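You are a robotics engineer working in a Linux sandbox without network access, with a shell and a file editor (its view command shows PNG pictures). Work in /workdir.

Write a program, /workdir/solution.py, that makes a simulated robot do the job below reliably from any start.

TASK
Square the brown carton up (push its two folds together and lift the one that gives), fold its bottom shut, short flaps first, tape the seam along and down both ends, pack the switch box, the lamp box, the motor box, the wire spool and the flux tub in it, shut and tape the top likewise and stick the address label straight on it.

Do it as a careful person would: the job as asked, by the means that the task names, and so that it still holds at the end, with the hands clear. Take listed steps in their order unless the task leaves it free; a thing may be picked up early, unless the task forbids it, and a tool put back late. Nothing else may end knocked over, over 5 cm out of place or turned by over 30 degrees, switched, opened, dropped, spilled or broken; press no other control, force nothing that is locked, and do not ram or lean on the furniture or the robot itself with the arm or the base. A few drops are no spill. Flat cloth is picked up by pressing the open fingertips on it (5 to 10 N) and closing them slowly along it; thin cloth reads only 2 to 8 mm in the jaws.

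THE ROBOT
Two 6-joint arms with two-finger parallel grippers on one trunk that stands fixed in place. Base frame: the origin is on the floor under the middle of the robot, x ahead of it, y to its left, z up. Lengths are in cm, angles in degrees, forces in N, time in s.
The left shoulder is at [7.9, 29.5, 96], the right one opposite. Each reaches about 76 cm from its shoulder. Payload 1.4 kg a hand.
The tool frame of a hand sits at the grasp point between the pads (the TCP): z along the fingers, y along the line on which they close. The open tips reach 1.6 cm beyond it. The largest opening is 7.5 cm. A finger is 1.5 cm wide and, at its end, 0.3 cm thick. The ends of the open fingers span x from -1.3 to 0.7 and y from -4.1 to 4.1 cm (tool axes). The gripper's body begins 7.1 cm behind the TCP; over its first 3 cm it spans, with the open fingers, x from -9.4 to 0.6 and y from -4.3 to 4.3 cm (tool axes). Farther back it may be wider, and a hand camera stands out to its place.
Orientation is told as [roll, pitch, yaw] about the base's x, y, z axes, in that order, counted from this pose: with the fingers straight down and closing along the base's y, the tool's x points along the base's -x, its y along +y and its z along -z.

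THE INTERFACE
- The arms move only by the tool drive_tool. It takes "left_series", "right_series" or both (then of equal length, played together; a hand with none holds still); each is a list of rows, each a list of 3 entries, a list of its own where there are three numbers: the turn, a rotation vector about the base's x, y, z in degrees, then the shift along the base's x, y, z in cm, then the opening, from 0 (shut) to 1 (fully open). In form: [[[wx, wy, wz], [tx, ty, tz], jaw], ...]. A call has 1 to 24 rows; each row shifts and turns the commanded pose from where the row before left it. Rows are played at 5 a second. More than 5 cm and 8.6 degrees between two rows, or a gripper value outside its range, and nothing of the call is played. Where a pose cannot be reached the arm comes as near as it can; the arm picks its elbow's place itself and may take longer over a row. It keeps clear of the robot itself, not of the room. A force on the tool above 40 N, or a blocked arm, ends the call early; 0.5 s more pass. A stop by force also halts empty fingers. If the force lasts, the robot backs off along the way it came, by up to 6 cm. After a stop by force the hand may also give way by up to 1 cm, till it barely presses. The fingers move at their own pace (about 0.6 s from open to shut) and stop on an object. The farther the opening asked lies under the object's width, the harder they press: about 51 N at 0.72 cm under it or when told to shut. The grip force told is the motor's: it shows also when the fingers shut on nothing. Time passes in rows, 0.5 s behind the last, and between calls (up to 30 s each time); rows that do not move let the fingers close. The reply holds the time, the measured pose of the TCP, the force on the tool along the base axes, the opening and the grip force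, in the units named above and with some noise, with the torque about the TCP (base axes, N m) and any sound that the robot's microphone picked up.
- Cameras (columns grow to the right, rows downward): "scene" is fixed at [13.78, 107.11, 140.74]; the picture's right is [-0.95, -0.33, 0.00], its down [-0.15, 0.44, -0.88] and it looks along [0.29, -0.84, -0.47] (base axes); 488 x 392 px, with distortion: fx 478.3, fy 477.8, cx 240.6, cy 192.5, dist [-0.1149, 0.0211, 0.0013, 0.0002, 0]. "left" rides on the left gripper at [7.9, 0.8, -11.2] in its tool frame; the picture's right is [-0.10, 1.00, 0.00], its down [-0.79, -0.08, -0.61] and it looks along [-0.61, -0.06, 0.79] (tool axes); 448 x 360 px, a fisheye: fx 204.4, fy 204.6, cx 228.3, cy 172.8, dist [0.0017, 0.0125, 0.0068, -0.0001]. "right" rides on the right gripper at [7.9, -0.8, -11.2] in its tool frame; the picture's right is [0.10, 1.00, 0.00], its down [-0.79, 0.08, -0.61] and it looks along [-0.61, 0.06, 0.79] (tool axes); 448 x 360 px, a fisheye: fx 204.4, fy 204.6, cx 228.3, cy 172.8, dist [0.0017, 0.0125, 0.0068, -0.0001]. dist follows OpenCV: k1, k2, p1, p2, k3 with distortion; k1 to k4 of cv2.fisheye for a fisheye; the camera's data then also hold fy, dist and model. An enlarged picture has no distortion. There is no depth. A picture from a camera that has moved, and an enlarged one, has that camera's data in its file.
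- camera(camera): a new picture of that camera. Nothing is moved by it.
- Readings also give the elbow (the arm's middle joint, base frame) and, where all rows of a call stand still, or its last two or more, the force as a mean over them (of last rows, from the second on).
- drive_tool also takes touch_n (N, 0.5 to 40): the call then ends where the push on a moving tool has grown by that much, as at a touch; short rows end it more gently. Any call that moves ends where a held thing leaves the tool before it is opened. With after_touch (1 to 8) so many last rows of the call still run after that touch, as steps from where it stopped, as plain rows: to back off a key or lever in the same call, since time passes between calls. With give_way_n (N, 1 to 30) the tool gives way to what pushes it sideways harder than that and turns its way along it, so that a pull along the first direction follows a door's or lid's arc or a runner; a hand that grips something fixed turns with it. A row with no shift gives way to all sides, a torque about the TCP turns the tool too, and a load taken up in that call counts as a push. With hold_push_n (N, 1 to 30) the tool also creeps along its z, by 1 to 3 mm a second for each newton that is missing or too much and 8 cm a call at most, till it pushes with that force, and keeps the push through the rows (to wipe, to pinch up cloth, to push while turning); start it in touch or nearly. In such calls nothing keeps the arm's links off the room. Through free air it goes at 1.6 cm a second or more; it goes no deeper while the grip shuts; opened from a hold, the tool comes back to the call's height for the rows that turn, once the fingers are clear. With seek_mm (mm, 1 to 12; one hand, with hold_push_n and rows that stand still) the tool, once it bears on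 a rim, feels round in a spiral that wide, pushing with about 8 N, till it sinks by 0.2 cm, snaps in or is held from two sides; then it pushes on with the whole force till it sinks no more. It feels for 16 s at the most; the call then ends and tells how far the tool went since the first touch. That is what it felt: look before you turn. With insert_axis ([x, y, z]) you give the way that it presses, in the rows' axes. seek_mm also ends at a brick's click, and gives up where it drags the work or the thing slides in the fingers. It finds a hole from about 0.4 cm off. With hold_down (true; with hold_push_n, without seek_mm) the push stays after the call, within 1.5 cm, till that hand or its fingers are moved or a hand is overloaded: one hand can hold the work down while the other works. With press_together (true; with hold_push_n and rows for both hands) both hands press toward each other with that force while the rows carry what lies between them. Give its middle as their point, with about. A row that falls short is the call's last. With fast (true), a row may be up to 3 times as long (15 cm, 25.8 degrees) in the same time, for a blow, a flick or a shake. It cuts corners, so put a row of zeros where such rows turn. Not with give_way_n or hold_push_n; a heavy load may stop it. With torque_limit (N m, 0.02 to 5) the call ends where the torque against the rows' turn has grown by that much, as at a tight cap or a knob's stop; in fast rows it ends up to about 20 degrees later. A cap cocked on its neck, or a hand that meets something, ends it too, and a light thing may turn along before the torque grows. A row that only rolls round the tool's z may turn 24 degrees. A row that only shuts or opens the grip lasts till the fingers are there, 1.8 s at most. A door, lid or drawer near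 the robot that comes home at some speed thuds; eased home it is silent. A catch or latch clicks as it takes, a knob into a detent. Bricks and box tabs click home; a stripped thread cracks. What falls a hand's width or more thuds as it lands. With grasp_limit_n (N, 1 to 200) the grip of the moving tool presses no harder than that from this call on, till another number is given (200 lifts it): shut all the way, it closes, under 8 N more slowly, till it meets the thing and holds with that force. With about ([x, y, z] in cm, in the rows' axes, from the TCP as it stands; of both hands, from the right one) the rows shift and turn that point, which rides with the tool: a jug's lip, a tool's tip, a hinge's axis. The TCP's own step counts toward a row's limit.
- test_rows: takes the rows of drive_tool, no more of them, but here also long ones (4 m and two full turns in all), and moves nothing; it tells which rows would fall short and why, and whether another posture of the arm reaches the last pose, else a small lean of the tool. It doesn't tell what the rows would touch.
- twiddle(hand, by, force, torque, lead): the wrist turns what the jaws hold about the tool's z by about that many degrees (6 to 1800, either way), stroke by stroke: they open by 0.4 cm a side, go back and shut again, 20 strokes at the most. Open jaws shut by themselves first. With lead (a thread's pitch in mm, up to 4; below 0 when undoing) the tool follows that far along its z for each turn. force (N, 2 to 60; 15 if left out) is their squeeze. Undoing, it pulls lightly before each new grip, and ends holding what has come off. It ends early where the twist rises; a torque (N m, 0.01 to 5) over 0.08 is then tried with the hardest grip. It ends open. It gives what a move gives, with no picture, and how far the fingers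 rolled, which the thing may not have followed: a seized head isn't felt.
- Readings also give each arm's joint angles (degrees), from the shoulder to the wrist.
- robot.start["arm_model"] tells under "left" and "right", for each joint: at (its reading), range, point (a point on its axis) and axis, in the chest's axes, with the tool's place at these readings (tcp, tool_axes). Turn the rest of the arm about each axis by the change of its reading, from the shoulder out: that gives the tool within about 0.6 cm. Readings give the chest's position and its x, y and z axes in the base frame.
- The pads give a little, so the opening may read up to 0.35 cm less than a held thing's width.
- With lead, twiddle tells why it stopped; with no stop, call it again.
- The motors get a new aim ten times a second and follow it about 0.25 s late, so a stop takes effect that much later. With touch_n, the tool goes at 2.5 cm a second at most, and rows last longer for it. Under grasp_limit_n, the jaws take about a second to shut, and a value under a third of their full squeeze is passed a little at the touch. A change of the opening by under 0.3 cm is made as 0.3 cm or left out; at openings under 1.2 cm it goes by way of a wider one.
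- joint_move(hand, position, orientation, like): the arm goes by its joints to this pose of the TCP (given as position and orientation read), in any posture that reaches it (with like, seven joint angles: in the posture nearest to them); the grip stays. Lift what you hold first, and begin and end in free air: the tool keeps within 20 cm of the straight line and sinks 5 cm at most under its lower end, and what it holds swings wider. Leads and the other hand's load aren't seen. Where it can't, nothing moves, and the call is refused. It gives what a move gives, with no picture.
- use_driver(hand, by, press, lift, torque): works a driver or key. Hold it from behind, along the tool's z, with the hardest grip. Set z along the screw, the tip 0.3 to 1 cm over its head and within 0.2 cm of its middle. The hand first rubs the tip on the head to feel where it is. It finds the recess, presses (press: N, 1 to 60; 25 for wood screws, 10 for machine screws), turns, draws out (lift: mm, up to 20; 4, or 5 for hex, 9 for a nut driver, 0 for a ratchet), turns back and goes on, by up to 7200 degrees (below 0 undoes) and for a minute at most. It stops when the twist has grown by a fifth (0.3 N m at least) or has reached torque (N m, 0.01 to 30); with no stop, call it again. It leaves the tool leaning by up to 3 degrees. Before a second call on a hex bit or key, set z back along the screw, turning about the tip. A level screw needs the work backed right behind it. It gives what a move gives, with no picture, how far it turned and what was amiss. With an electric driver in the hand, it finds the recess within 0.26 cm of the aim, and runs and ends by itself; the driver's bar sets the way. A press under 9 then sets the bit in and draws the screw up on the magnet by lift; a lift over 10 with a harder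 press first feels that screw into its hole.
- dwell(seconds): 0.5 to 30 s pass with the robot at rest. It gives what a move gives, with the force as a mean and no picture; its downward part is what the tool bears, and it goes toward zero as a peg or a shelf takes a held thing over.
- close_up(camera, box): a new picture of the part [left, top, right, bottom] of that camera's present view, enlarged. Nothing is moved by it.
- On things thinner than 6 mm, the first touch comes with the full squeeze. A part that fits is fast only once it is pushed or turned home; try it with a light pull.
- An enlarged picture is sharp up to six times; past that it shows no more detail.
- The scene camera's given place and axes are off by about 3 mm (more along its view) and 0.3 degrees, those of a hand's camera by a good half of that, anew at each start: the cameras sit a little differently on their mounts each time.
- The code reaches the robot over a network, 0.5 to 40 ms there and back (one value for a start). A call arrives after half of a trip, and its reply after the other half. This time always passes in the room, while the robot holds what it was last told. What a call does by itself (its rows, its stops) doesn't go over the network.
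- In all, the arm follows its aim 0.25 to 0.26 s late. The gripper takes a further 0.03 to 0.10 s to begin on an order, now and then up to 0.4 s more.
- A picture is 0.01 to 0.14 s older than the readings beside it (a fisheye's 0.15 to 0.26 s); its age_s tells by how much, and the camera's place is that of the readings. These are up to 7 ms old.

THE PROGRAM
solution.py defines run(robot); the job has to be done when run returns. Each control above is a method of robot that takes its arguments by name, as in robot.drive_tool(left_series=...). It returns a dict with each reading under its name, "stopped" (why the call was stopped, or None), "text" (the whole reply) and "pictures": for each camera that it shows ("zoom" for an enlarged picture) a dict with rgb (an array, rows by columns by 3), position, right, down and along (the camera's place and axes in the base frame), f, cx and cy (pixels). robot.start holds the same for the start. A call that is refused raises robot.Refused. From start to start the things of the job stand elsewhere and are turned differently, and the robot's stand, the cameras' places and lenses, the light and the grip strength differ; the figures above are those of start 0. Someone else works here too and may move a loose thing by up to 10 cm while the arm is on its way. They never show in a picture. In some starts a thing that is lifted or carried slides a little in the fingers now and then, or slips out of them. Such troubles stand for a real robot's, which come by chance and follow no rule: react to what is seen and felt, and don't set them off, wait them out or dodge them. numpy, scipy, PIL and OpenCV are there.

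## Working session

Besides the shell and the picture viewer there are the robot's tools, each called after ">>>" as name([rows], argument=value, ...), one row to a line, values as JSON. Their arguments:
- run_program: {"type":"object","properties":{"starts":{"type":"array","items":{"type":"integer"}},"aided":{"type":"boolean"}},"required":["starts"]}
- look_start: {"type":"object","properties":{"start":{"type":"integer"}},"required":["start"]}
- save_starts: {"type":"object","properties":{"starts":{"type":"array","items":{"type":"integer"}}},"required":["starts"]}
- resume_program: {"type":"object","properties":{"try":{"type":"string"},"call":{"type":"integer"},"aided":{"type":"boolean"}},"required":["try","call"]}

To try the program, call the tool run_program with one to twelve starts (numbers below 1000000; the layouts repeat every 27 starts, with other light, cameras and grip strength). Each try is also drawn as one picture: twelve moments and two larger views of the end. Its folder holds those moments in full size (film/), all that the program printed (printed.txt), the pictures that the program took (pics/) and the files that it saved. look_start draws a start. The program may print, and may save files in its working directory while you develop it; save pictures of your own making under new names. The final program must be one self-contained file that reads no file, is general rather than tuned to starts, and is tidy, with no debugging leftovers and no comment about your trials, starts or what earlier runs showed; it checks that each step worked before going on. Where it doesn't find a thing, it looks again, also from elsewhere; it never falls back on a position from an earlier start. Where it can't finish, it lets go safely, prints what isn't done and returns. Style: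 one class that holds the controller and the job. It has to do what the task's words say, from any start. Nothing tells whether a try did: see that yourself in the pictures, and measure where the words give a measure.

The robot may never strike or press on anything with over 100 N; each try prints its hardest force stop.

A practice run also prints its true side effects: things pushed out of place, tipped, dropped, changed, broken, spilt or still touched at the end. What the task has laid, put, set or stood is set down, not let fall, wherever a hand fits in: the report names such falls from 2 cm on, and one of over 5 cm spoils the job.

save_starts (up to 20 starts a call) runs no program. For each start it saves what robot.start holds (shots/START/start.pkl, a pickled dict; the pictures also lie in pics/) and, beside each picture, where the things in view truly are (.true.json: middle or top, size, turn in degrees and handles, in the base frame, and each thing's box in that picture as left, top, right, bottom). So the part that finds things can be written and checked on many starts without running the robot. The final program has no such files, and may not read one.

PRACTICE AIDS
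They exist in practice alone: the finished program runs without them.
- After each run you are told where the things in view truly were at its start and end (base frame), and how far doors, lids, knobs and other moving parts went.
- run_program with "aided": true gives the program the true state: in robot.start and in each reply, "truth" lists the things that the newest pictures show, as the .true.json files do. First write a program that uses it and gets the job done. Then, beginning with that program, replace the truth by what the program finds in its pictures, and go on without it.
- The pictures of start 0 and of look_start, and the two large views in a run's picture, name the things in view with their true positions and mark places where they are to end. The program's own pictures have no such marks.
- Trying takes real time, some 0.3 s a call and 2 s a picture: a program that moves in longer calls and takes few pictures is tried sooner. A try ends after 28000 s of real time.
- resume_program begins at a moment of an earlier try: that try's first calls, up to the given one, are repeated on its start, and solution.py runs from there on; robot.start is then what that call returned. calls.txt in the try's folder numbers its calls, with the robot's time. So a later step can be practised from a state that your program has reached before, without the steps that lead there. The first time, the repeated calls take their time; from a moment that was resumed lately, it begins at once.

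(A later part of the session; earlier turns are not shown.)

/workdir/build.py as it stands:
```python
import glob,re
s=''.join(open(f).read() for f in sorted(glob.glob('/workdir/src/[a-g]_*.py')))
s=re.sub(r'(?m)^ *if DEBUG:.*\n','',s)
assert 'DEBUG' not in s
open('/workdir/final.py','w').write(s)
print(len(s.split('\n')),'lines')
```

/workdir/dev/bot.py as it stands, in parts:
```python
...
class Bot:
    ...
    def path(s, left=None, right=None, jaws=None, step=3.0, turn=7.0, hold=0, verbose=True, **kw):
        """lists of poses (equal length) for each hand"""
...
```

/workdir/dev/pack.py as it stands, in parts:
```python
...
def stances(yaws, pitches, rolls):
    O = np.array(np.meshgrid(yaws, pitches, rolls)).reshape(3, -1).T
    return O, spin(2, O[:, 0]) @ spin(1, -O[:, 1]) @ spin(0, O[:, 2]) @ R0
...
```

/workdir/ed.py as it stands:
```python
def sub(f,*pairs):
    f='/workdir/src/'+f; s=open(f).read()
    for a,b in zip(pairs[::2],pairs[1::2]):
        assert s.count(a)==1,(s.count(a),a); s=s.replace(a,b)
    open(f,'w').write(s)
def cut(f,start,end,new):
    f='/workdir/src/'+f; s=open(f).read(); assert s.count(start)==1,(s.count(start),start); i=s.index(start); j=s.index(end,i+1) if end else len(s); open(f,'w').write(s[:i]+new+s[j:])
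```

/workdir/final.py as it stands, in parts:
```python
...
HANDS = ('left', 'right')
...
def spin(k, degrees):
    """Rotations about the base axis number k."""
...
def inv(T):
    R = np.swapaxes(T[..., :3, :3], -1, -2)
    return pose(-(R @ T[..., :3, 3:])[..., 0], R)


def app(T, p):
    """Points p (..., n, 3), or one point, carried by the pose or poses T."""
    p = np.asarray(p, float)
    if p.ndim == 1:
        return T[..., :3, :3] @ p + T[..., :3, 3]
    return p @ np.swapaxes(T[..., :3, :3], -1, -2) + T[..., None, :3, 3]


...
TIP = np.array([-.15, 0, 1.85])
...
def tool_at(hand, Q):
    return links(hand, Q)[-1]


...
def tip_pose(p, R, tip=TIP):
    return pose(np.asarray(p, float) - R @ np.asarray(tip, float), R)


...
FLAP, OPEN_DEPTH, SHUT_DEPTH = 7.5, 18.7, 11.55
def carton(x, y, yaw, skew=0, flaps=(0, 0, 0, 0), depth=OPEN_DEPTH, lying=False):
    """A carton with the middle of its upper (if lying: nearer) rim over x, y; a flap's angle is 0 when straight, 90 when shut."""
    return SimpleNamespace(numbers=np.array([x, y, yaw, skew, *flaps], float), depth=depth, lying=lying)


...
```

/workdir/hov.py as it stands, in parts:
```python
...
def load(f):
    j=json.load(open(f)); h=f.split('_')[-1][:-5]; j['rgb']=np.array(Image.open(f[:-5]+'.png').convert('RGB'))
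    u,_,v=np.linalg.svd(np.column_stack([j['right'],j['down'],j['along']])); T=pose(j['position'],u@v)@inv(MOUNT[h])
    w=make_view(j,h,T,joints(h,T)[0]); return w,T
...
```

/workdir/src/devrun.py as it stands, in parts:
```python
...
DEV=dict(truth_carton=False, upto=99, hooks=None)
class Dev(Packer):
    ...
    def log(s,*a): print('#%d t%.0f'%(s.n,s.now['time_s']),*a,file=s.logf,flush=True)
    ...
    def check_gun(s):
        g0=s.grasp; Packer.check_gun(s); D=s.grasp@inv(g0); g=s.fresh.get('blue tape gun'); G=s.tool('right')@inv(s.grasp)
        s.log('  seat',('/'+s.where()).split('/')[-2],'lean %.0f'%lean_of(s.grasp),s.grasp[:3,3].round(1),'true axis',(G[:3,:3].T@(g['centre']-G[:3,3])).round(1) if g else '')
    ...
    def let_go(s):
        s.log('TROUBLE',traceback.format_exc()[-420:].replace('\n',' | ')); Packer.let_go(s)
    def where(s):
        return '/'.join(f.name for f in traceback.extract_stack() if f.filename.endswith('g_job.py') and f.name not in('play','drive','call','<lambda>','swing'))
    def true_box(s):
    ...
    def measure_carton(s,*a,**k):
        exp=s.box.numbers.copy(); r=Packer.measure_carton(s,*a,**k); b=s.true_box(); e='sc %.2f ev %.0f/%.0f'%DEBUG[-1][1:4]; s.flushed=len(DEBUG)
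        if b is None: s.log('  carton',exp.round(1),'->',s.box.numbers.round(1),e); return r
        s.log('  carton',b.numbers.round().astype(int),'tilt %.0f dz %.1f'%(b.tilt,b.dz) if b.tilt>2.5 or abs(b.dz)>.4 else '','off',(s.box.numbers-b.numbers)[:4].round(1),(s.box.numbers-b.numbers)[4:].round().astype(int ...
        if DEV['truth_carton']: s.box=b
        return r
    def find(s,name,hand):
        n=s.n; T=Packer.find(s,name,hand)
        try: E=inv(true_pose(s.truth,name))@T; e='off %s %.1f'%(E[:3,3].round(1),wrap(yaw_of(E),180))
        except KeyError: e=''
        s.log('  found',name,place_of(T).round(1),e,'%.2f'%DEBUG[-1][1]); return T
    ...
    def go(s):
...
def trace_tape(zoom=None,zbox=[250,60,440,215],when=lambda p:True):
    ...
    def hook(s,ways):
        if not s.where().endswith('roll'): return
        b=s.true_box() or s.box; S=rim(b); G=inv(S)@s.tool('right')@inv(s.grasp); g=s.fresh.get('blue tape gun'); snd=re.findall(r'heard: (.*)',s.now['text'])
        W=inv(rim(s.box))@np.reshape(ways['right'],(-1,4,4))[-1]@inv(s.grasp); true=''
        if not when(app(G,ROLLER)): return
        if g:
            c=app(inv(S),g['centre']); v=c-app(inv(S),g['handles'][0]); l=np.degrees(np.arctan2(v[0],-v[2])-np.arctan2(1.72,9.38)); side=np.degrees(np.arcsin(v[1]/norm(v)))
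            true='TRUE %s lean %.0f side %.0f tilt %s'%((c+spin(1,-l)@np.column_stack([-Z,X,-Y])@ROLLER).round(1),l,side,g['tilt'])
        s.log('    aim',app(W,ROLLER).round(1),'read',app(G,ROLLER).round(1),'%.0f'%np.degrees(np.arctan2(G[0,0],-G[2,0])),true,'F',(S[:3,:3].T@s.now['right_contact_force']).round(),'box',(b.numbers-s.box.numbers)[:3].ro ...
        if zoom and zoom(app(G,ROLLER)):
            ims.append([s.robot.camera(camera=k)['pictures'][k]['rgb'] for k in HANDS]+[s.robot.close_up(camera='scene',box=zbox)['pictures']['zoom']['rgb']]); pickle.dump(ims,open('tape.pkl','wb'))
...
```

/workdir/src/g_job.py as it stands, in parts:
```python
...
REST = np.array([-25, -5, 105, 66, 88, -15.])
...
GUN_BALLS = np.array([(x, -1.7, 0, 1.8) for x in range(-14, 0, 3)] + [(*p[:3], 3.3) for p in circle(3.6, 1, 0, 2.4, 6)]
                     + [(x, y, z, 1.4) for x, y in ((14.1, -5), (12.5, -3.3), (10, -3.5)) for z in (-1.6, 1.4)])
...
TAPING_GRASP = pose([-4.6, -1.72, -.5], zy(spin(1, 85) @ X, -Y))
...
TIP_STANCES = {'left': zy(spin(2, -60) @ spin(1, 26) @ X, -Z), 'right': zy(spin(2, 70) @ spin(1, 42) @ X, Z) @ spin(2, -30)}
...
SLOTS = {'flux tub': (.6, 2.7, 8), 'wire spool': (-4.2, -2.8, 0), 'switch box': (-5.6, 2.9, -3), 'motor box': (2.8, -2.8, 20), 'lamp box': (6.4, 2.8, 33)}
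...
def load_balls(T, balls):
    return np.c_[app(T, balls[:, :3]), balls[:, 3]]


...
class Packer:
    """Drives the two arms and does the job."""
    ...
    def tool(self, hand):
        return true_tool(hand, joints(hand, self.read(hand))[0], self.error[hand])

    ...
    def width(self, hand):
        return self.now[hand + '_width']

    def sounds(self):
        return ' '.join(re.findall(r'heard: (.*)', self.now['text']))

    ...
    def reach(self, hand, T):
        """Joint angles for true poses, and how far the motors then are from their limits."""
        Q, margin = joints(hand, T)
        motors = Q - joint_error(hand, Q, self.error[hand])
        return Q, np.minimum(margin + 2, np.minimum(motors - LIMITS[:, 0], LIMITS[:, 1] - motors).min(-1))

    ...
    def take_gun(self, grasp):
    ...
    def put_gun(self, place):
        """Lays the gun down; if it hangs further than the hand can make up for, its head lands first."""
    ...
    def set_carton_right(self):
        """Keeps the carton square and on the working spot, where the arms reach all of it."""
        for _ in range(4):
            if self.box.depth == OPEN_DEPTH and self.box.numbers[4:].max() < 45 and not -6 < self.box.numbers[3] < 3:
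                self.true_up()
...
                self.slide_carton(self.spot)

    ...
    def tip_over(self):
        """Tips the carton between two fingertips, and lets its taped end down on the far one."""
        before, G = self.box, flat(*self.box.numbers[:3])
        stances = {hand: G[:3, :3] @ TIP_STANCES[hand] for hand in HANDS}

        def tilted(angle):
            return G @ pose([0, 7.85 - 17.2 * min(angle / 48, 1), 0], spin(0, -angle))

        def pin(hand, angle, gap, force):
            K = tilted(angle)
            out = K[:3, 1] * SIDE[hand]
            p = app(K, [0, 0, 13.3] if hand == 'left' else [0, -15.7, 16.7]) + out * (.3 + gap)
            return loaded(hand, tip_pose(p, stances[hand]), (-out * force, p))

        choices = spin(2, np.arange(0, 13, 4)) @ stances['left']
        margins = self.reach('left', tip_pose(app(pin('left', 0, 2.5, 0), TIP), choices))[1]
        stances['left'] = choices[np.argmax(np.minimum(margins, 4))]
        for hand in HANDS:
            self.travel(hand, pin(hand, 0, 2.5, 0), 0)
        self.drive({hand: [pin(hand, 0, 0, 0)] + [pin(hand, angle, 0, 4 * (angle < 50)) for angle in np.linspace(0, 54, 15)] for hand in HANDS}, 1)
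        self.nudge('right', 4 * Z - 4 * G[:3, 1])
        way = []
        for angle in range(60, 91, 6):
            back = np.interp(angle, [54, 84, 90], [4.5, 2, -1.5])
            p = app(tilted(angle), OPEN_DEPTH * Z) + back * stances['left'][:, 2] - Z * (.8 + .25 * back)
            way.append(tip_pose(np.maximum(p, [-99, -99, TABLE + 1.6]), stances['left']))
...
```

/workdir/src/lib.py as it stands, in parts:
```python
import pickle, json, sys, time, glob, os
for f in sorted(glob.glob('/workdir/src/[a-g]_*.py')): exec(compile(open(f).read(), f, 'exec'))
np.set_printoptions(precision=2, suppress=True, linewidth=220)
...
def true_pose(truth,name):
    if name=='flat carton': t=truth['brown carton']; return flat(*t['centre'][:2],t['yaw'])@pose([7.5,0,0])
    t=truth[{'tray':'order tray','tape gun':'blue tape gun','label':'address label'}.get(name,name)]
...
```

```bash
cd /workdir && cat > solution.py <<'E'
import sys; sys.path.insert(0,'/workdir/src')
from devrun import *
def run(robot):
    t=robot.start['time_s']; robot.start['time_s']=0; s=Dev(robot); s.now['time_s']=t
    s.__dict__.update(pickle.load(open('/workdir/st%d.pkl'%s.startno,'rb'))); del s.places['flat carton']
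    if s.startno==70203:
        for k in list(SLOTS)+['tape gun']: del s.places[k]
        s.box=carton(42.7,.84,-34,2.6,(90,90,50,50),depth=SHUT_DEPTH); s.stage=17
        s.grasp=TAPING_GRASP; s.load['right']=load_balls(inv(s.grasp),GUN_BALLS)
        DEV['hooks']=lambda s,w: 'put_gun' in s.where() and s.log('  put',s.tool('right')[:3,3].round(1),np.reshape(w['right'],(-1,4,4))[-1][:3,3].round(1),s.now['right_contact_force'],s.width('right'),s.now['right_gripper_force'],s.sounds())
        s.check_gun(); s.let_go(); s.take_gun(TAPING_GRASP); s.put_gun(s.gun_spot); s.find('tape gun','right')
    else:
        s.places['tape gun']=s.gun_spot; s.box=carton(45,2.5,-42,-2.6,(90,)*4); s.stage=7; s.jaw['right']=.8; s.measure_carton()
        DEV['upto']=8; s.go()
E
cat src/lib.py
```

```text
import pickle, json, sys, time, glob, os
for f in sorted(glob.glob('/workdir/src/[a-g]_*.py')): exec(compile(open(f).read(), f, 'exec'))
np.set_printoptions(precision=2, suppress=True, linewidth=220)
STARTS=[0,2,5,6,7,8,9,13,14,21,23,25]
def survey(n):
    log,sc,truth=pickle.load(open('/workdir/runs/076_start%d/cal.pkl'%n,'rb')); V=[]
    for h,q,T,cmd,pic,F in log:
        q=joints(h,T)[0]; v=make_view(pic,h,T,q); P,r=arm_balls(h,q,hand_balls(h,0)); v.free=free_pixels(v,P,r); V.append(v)
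    return V,truth
def sheet(ims,cols,scale=1,name='/workdir/m.png'):
    ims=[cv2.resize(np.ascontiguousarray(i),None,fx=scale,fy=scale,interpolation=cv2.INTER_AREA) for i in ims]; h=max(i.shape[0] for i in ims); w=max(i.shape[1] for i in ims)
    out=np.zeros((h*-(-len(ims)//cols),w*cols,3),np.uint8)
    for k,i in enumerate(ims): out[k//cols*h:k//cols*h+i.shape[0],k%cols*w:k%cols*w+i.shape[1]]=i if i.ndim==3 else i[...,None]
    cv2.imwrite(name,out[...,::-1])
def tag(i,t): i=np.ascontiguousarray(i).copy(); cv2.putText(i,str(t),(3,16),0,.55,(255,255,0),2); return i

def placed(n):
    V,truth=survey(n); place_views(V,pickle.load(open('/workdir/runs/076_start%d/err.pkl'%n,'rb'))); return V,truth
DEBUG=[0]
def balanced(n):
    V,truth=placed(n)
    for h in HANDS:
        own=[v for v in V if v.hand==h]; p=plan_view(own,(35,80,-60,60),74,1.); w=np.median(p.rgb[p.free>0],0)
        for v in own: v.rgb=(v.rgb*(WOOD/w)).astype(np.float32)
    return V,truth
def true_pose(truth,name):
    if name=='flat carton': t=truth['brown carton']; return flat(*t['centre'][:2],t['yaw'])@pose([7.5,0,0])
    t=truth[{'tray':'order tray','tape gun':'blue tape gun','label':'address label'}.get(name,name)]
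    return flat(*t['centre'][:2],t['yaw']+90*(name=='label'),t['foot_top_z'][0] if name in SLOTS else 74)
def logged(*runs):
    out=[]
    for r in runs:
        for f in sorted(glob.glob('/workdir/runs/%s/views.pkl'%(r if '_' in r else r+'_start*'))):
            for d in pickle.load(open(f,'rb')):
                d=SimpleNamespace(**d); d.run=f.split('/')[-2]; d.view.pic=d.view.rgb; d.view.rgb=d.view.rgb.astype(np.float32)*1.3; d.view.__dict__.pop('fields',0); out.append(d)
    return out
def shown(v): return np.clip(v.rgb,0,255).astype(np.uint8)
def draw(im,v,P,c=(0,255,0),k=1):
    for u in project(v,P[...,:3].reshape(-1,3))*k+(k-1)/2: cv2.circle(im,tuple(int(round(a)) for a in np.clip(u,-9,9999)),1 if k>1 else 0,c,-1)
    return im
```

>>> resume_program(try="136_start70203", call=515)

```text
start 70203: the program ran to its end; ended at 1103 s after 37 calls; force stops 0; side effects: none; picture: runs/137_start70203/film.png
truly, at the start (base frame, cm): brown carton middle [50.7, 14.8, 74.2], turned -77.0 degrees; switch box middle [49.0, 40.7, 75.6], turned -85.0 degrees; brown carton inside top [45.9, 13.7, 81.8], turned -77.0 degrees; lamp box middle [57.4, 44.7, 75.7], turned 4.0 degrees; motor box middle [57.2, 37.1, 76.1], turned -1.0 degrees; wire spool middle [41.4, 44.4, 75.8], turned 92.0 degrees; flux tub middle [41.9, 36.4, 76.3], turned -88.0 degrees; address label middle [49.0, -37.3, 81.5], turned -108.0 degrees; brown carton back bottom flap middle [44.9, -1.9, 75.1], turned to 0.0 degrees (shut 90.0, open 0.0); brown carton right bottom flap middle [45.9, -4.8, 74.4], turned to -0.0 degrees (shut 90.0, open 0.0); brown carton front bottom flap middle [41.6, 12.7, 74.2], turned to 0.0 degrees (shut 90.0, open 0.0); brown carton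 left bottom flap middle [41.3, 15.7, 74.8], turned to 0.0 degrees (shut 90.0, open 0.0); blue tape gun middle [48.5, -19.3, 76.9], turned 13.0 degrees; brown carton back wall middle [54.0, 0.2, 75.1], turned to 178.0 degrees (shut 90.0, open 0.0); brown carton left wall middle [50.0, 17.7, 74.8], turned to 2.0 degrees (shut 90.0, open 0.0); order tray middle [49.5, 40.7, 74.6], turned -88.0 degrees
truly, at the end (base frame, cm): brown carton middle [47.0, 7.2, 79.7], turned -34.0 degrees; brown carton inside top [42.7, 0.8, 74.8], turned -34.0 degrees; lamp box middle [50.4, -0.6, 76.0], turned -31.0 degrees; flux tub middle [45.6, 2.7, 76.2], turned -37.0 degrees; address label middle [49.0, -37.3, 81.5], turned -108.0 degrees; blue tape gun middle [35.0, -40.4, 76.9], turned -82.0 degrees; label feeder middle [52.6, -38.5, 77.7], turned -108.0 degrees; order tray middle [49.5, 40.7, 74.6], turned -88.0 degrees; brown carton back top flap middle [40.6, -3.5, 87.7], turned to 50.3 degrees (shut 90.0, open 0.0); brown carton back wall middle [38.9, -5.9, 79.7], turned to 92.6 degrees (shut 90.0, open 0.0); brown carton right top flap middle [48.6, -3.3, 84.8], turned to 92.5 degrees (shut 90.0, open 0.0); brown carton left wall middle [34.1, 6.6, 79.7], turned to 87.4 degrees (shut 90.0, open 0.0); brown carton left top flap middle [37.4, 4.6, 84.9], turned to 90.4 degrees (shut 90.0, open 0.0); brown carton right wall middle [51.8, -5.3, 79.7], turned to 87.4 degrees (shut 90.0, open 0.0); brown carton front top flap middle [45.3, 4.8, 87.7], turned to 50.6 degrees (shut 90.0, open 0.0); brown carton back bottom flap middle [41.1, -2.7, 74.2], turned to 90.0 degrees (shut 90.0, open 0.0)
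truly, parts that move: brown carton back bottom flap turns from 90 (shut) to 0 (open) degrees: 0 at the start, -15.7 to 90.3 on the way, 90 at the end; brown carton right bottom flap turns from 90 (shut) to 0 (open) degrees: -0 at the start, -0 to 160.8 on the way, 89.7 at the end; brown carton front bottom flap turns from 90 (shut) to 0 (open) degrees: 0 at the start, -6.6 to 90.4 on the way, 90 at the end; brown carton left bottom flap turns from 90 (shut) to 0 (open) degrees: 0 at the start, 0 to 155.8 on the way, 89.7 at the end; brown carton back wall turns from 90 (shut) to 0 (open) degrees: 178 at the start, 45 to 178 on the way, 92.6 at the end; brown carton left wall turns from 90 (shut) to 0 (open) degrees: 2 at the start, 2 to 135 on the way, 87.4 at the end; brown carton left top flap turns from 90 (shut) to 0 (open) degrees: 0 at the start, -79 to 160.9 on the way, 90.4 at the end; brown carton front top flap turns from 90 (shut) to 0 (open) degrees: 0 at the start, -14.9 to 90.3 on the way, 50.6 at the end
```

```bash
cd /workdir; cat runs/137_start70203/log.txt | cut -c1-260
```

```text
#1 t1040   seat  lean 38 [-4.6 -1.7 -0.5] true axis 
#1 t1040 TROUBLE NoneType: None | 
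#3 t1042   ! settle let_go/free_hand/settle None
#7 t1047   ! settle let_go/free_hand/settle None
#8 t1047   seat let_go lean 29 [-4.  -1.6  0.6] true axis 
#11 t1052   seat free_hand lean 25 [-4.2 -1.5  1.4] true axis 
#12 t1054   put [ 33.8 -37.1  80.1] [ 33.1 -36.6  78.3] [-4.0, 1.0, 14.7] 2.14 60.3 
#14 t1057   put [ 33.9 -37.3  80.1] [ 33.1 -36.6  78.3] [-1.3, 1.8, 11.1] 2.19 8.2 
#16 t1060   put [ 32.9 -36.7  85.5] [ 33.1 -36.6  85.5] [1.1, 0.6, -2.4] 5.98 0.1 
#20 t1072   found tape gun [ 36.2 -41.5 -83.3]  1.42
#25 t1087   dbg down 0.38 0.07
#30 t1093   seat  lean 5 [-4.6 -1.8 -0.6] true axis 
#32 t1095   seat  lean 5 [-4.6 -1.7 -0.6] true axis 
#33 t1098   put [ 32.6 -36.2  76.4] [ 32.8 -36.2  76.3] [-1.5, 1.3, 1.9] 2.19 60.3 
#35 t1100   put [ 32.7 -36.1  83.1] [ 32.8 -36.2  83.3] [-0.8, -1.9, -1.1] 5.98 0.0 
#37 t1103   found tape gun [ 34.9 -40.5 -82.2]  1.41
```

```bash
cd /workdir && export OMP_NUM_THREADS=1 OPENBLAS_NUM_THREADS=1; python - <<'E'
from ed import *
sub('g_job.py','''        choices = spin(2, np.arange(0, 13, 4)) @ stances['left']
        margins = self.reach('left', tip_pose(app(pin('left', 0, 2.5, 0), TIP), choices))[1]
        stances['left'] = choices[np.argmax(np.minimum(margins, 4))]
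''','','''        stances = {hand: G[:3, :3] @ TIP_STANCES[hand] for hand in HANDS}
''','''        stances = {hand: G[:3, :3] @ TIP_STANCES[hand] for hand in HANDS}
        choices = spin(2, np.arange(0, 13, 4)) @ stances['left']
        stances['left'] = choices[np.argmax(np.minimum(self.reach('left', tip_pose(app(G, [0, 10.65, 13.3]), choices))[1], 4))]
''')
E
python build.py; cp final.py solution.py; diff final_v136.py solution.py; python - <<'E'
import pickle
from solution import *
class P(Packer):
    def __init__(s):
        s.read=lambda h: tool_at(h,REST); Packer.__init__(s,SimpleNamespace(start={}))
    def travel(s,h,T,j=None): print(' ',h,round(float(s.reach(h,T)[1])),end='')
    def drive(s,w,*a): print(' drive',{h:round(float(s.reach(h,np.reshape(T,(-1,4,4)))[1].min())) for h,T in w.items()},end='')
    def nudge(s,*a): pass
    def measure_carton(s,**k): print()
for n in ([45,2.5,-42],[43,0,-35],[46.5,3.4,-42.9]):
    p=P(); p.__dict__.update(pickle.load(open('st75618.pkl','rb'))); p.box=carton(*n,0,(90,)*4); p.set_carton_right(); p.tip_over()
E
for r in $(ls runs | cut -c1-3 | uniq -c | awk '$1>8{print $2}' | tail -3); do for d in runs/${r}_*; do echo -n "$r $(stat -c %y $d/solution.py | cut -c12-16)-$(stat -c %y $d/printed.txt | cut -c12-16) "; done; echo; done; for d in runs/136_*; do echo -n "$(stat -c %y $d/solution.py | cut -c12-16)-$(stat -c %y $d/printed.txt | cut -c12-16) "; done; nproc
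```

```text
1953 lines
973a974
>         self.slack = 1
1317,1319c1318,1322
<         if (self.tool('right') - lying())[2, 3] > 2:
<             raise RuntimeError('the tape gun does not come down')
<         self.grip('right', .8)
---
>         if (self.tool('right') - lying())[2, 3] > 1.2:
>             # Under a light grip, the gun turns back in the fingers till its handle is down too.
>             self.grip('right', 0, grasp_limit_n=4)
>             self.drive({'right': lying()}, 1, 6)
>         self.grip('right', .8, grasp_limit_n=200)
1494c1497
<             elif (np.abs(self.box.numbers[:3] - self.spot) > [2.8, 3.5, 8]).any():
---
>             elif (np.abs(self.box.numbers[:3] - self.spot) / [2.8, 3.5, 8]).max() > self.slack:
1655a1659,1660
>         choices = spin(2, np.arange(0, 13, 4)) @ stances['left']
>         stances['left'] = choices[np.argmax(np.minimum(self.reach('left', tip_pose(app(G, [0, 10.65, 13.3]), choices))[1], 4))]
1926c1931,1933
<         for again in range(4):
---
>         """Tries a step several times, in the end with the carton nearer to its working spot."""
>         for again in range(5):
>             self.slack = 1 if again < 2 else .5
  left 8  right 38 drive {'left': 16, 'right': 43} drive {'left': 11}
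  left 19  right 34 drive {'left': 22, 'right': 38} drive {'left': 23}
  left 7  right 41 drive {'left': 16, 'right': 47} drive {'left': 11}
076 15:46-15:46 076 15:46-15:46 076 15:46-15:46 076 15:46-15:46 076 15:46-15:46 076 15:47-15:47 076 15:46-15:46 076 15:46-15:46 076 15:47-15:47 076 15:47-15:47 076 15:46-15:46 076 15:47-15:47 
094 20:00-20:46 094 20:01-20:35 094 20:00-20:17 094 20:01-20:30 094 20:02-20:37 094 20:02-20:38 094 20:01-20:22 094 20:00-20:41 094 20:00-20:46 094 20:01-20:01 
07:53-08:29 07:53-08:31 07:53-08:19 07:53-08:30 07:54-08:30 07:54-08:30 07:54-08:31 07:54-08:30 1
```

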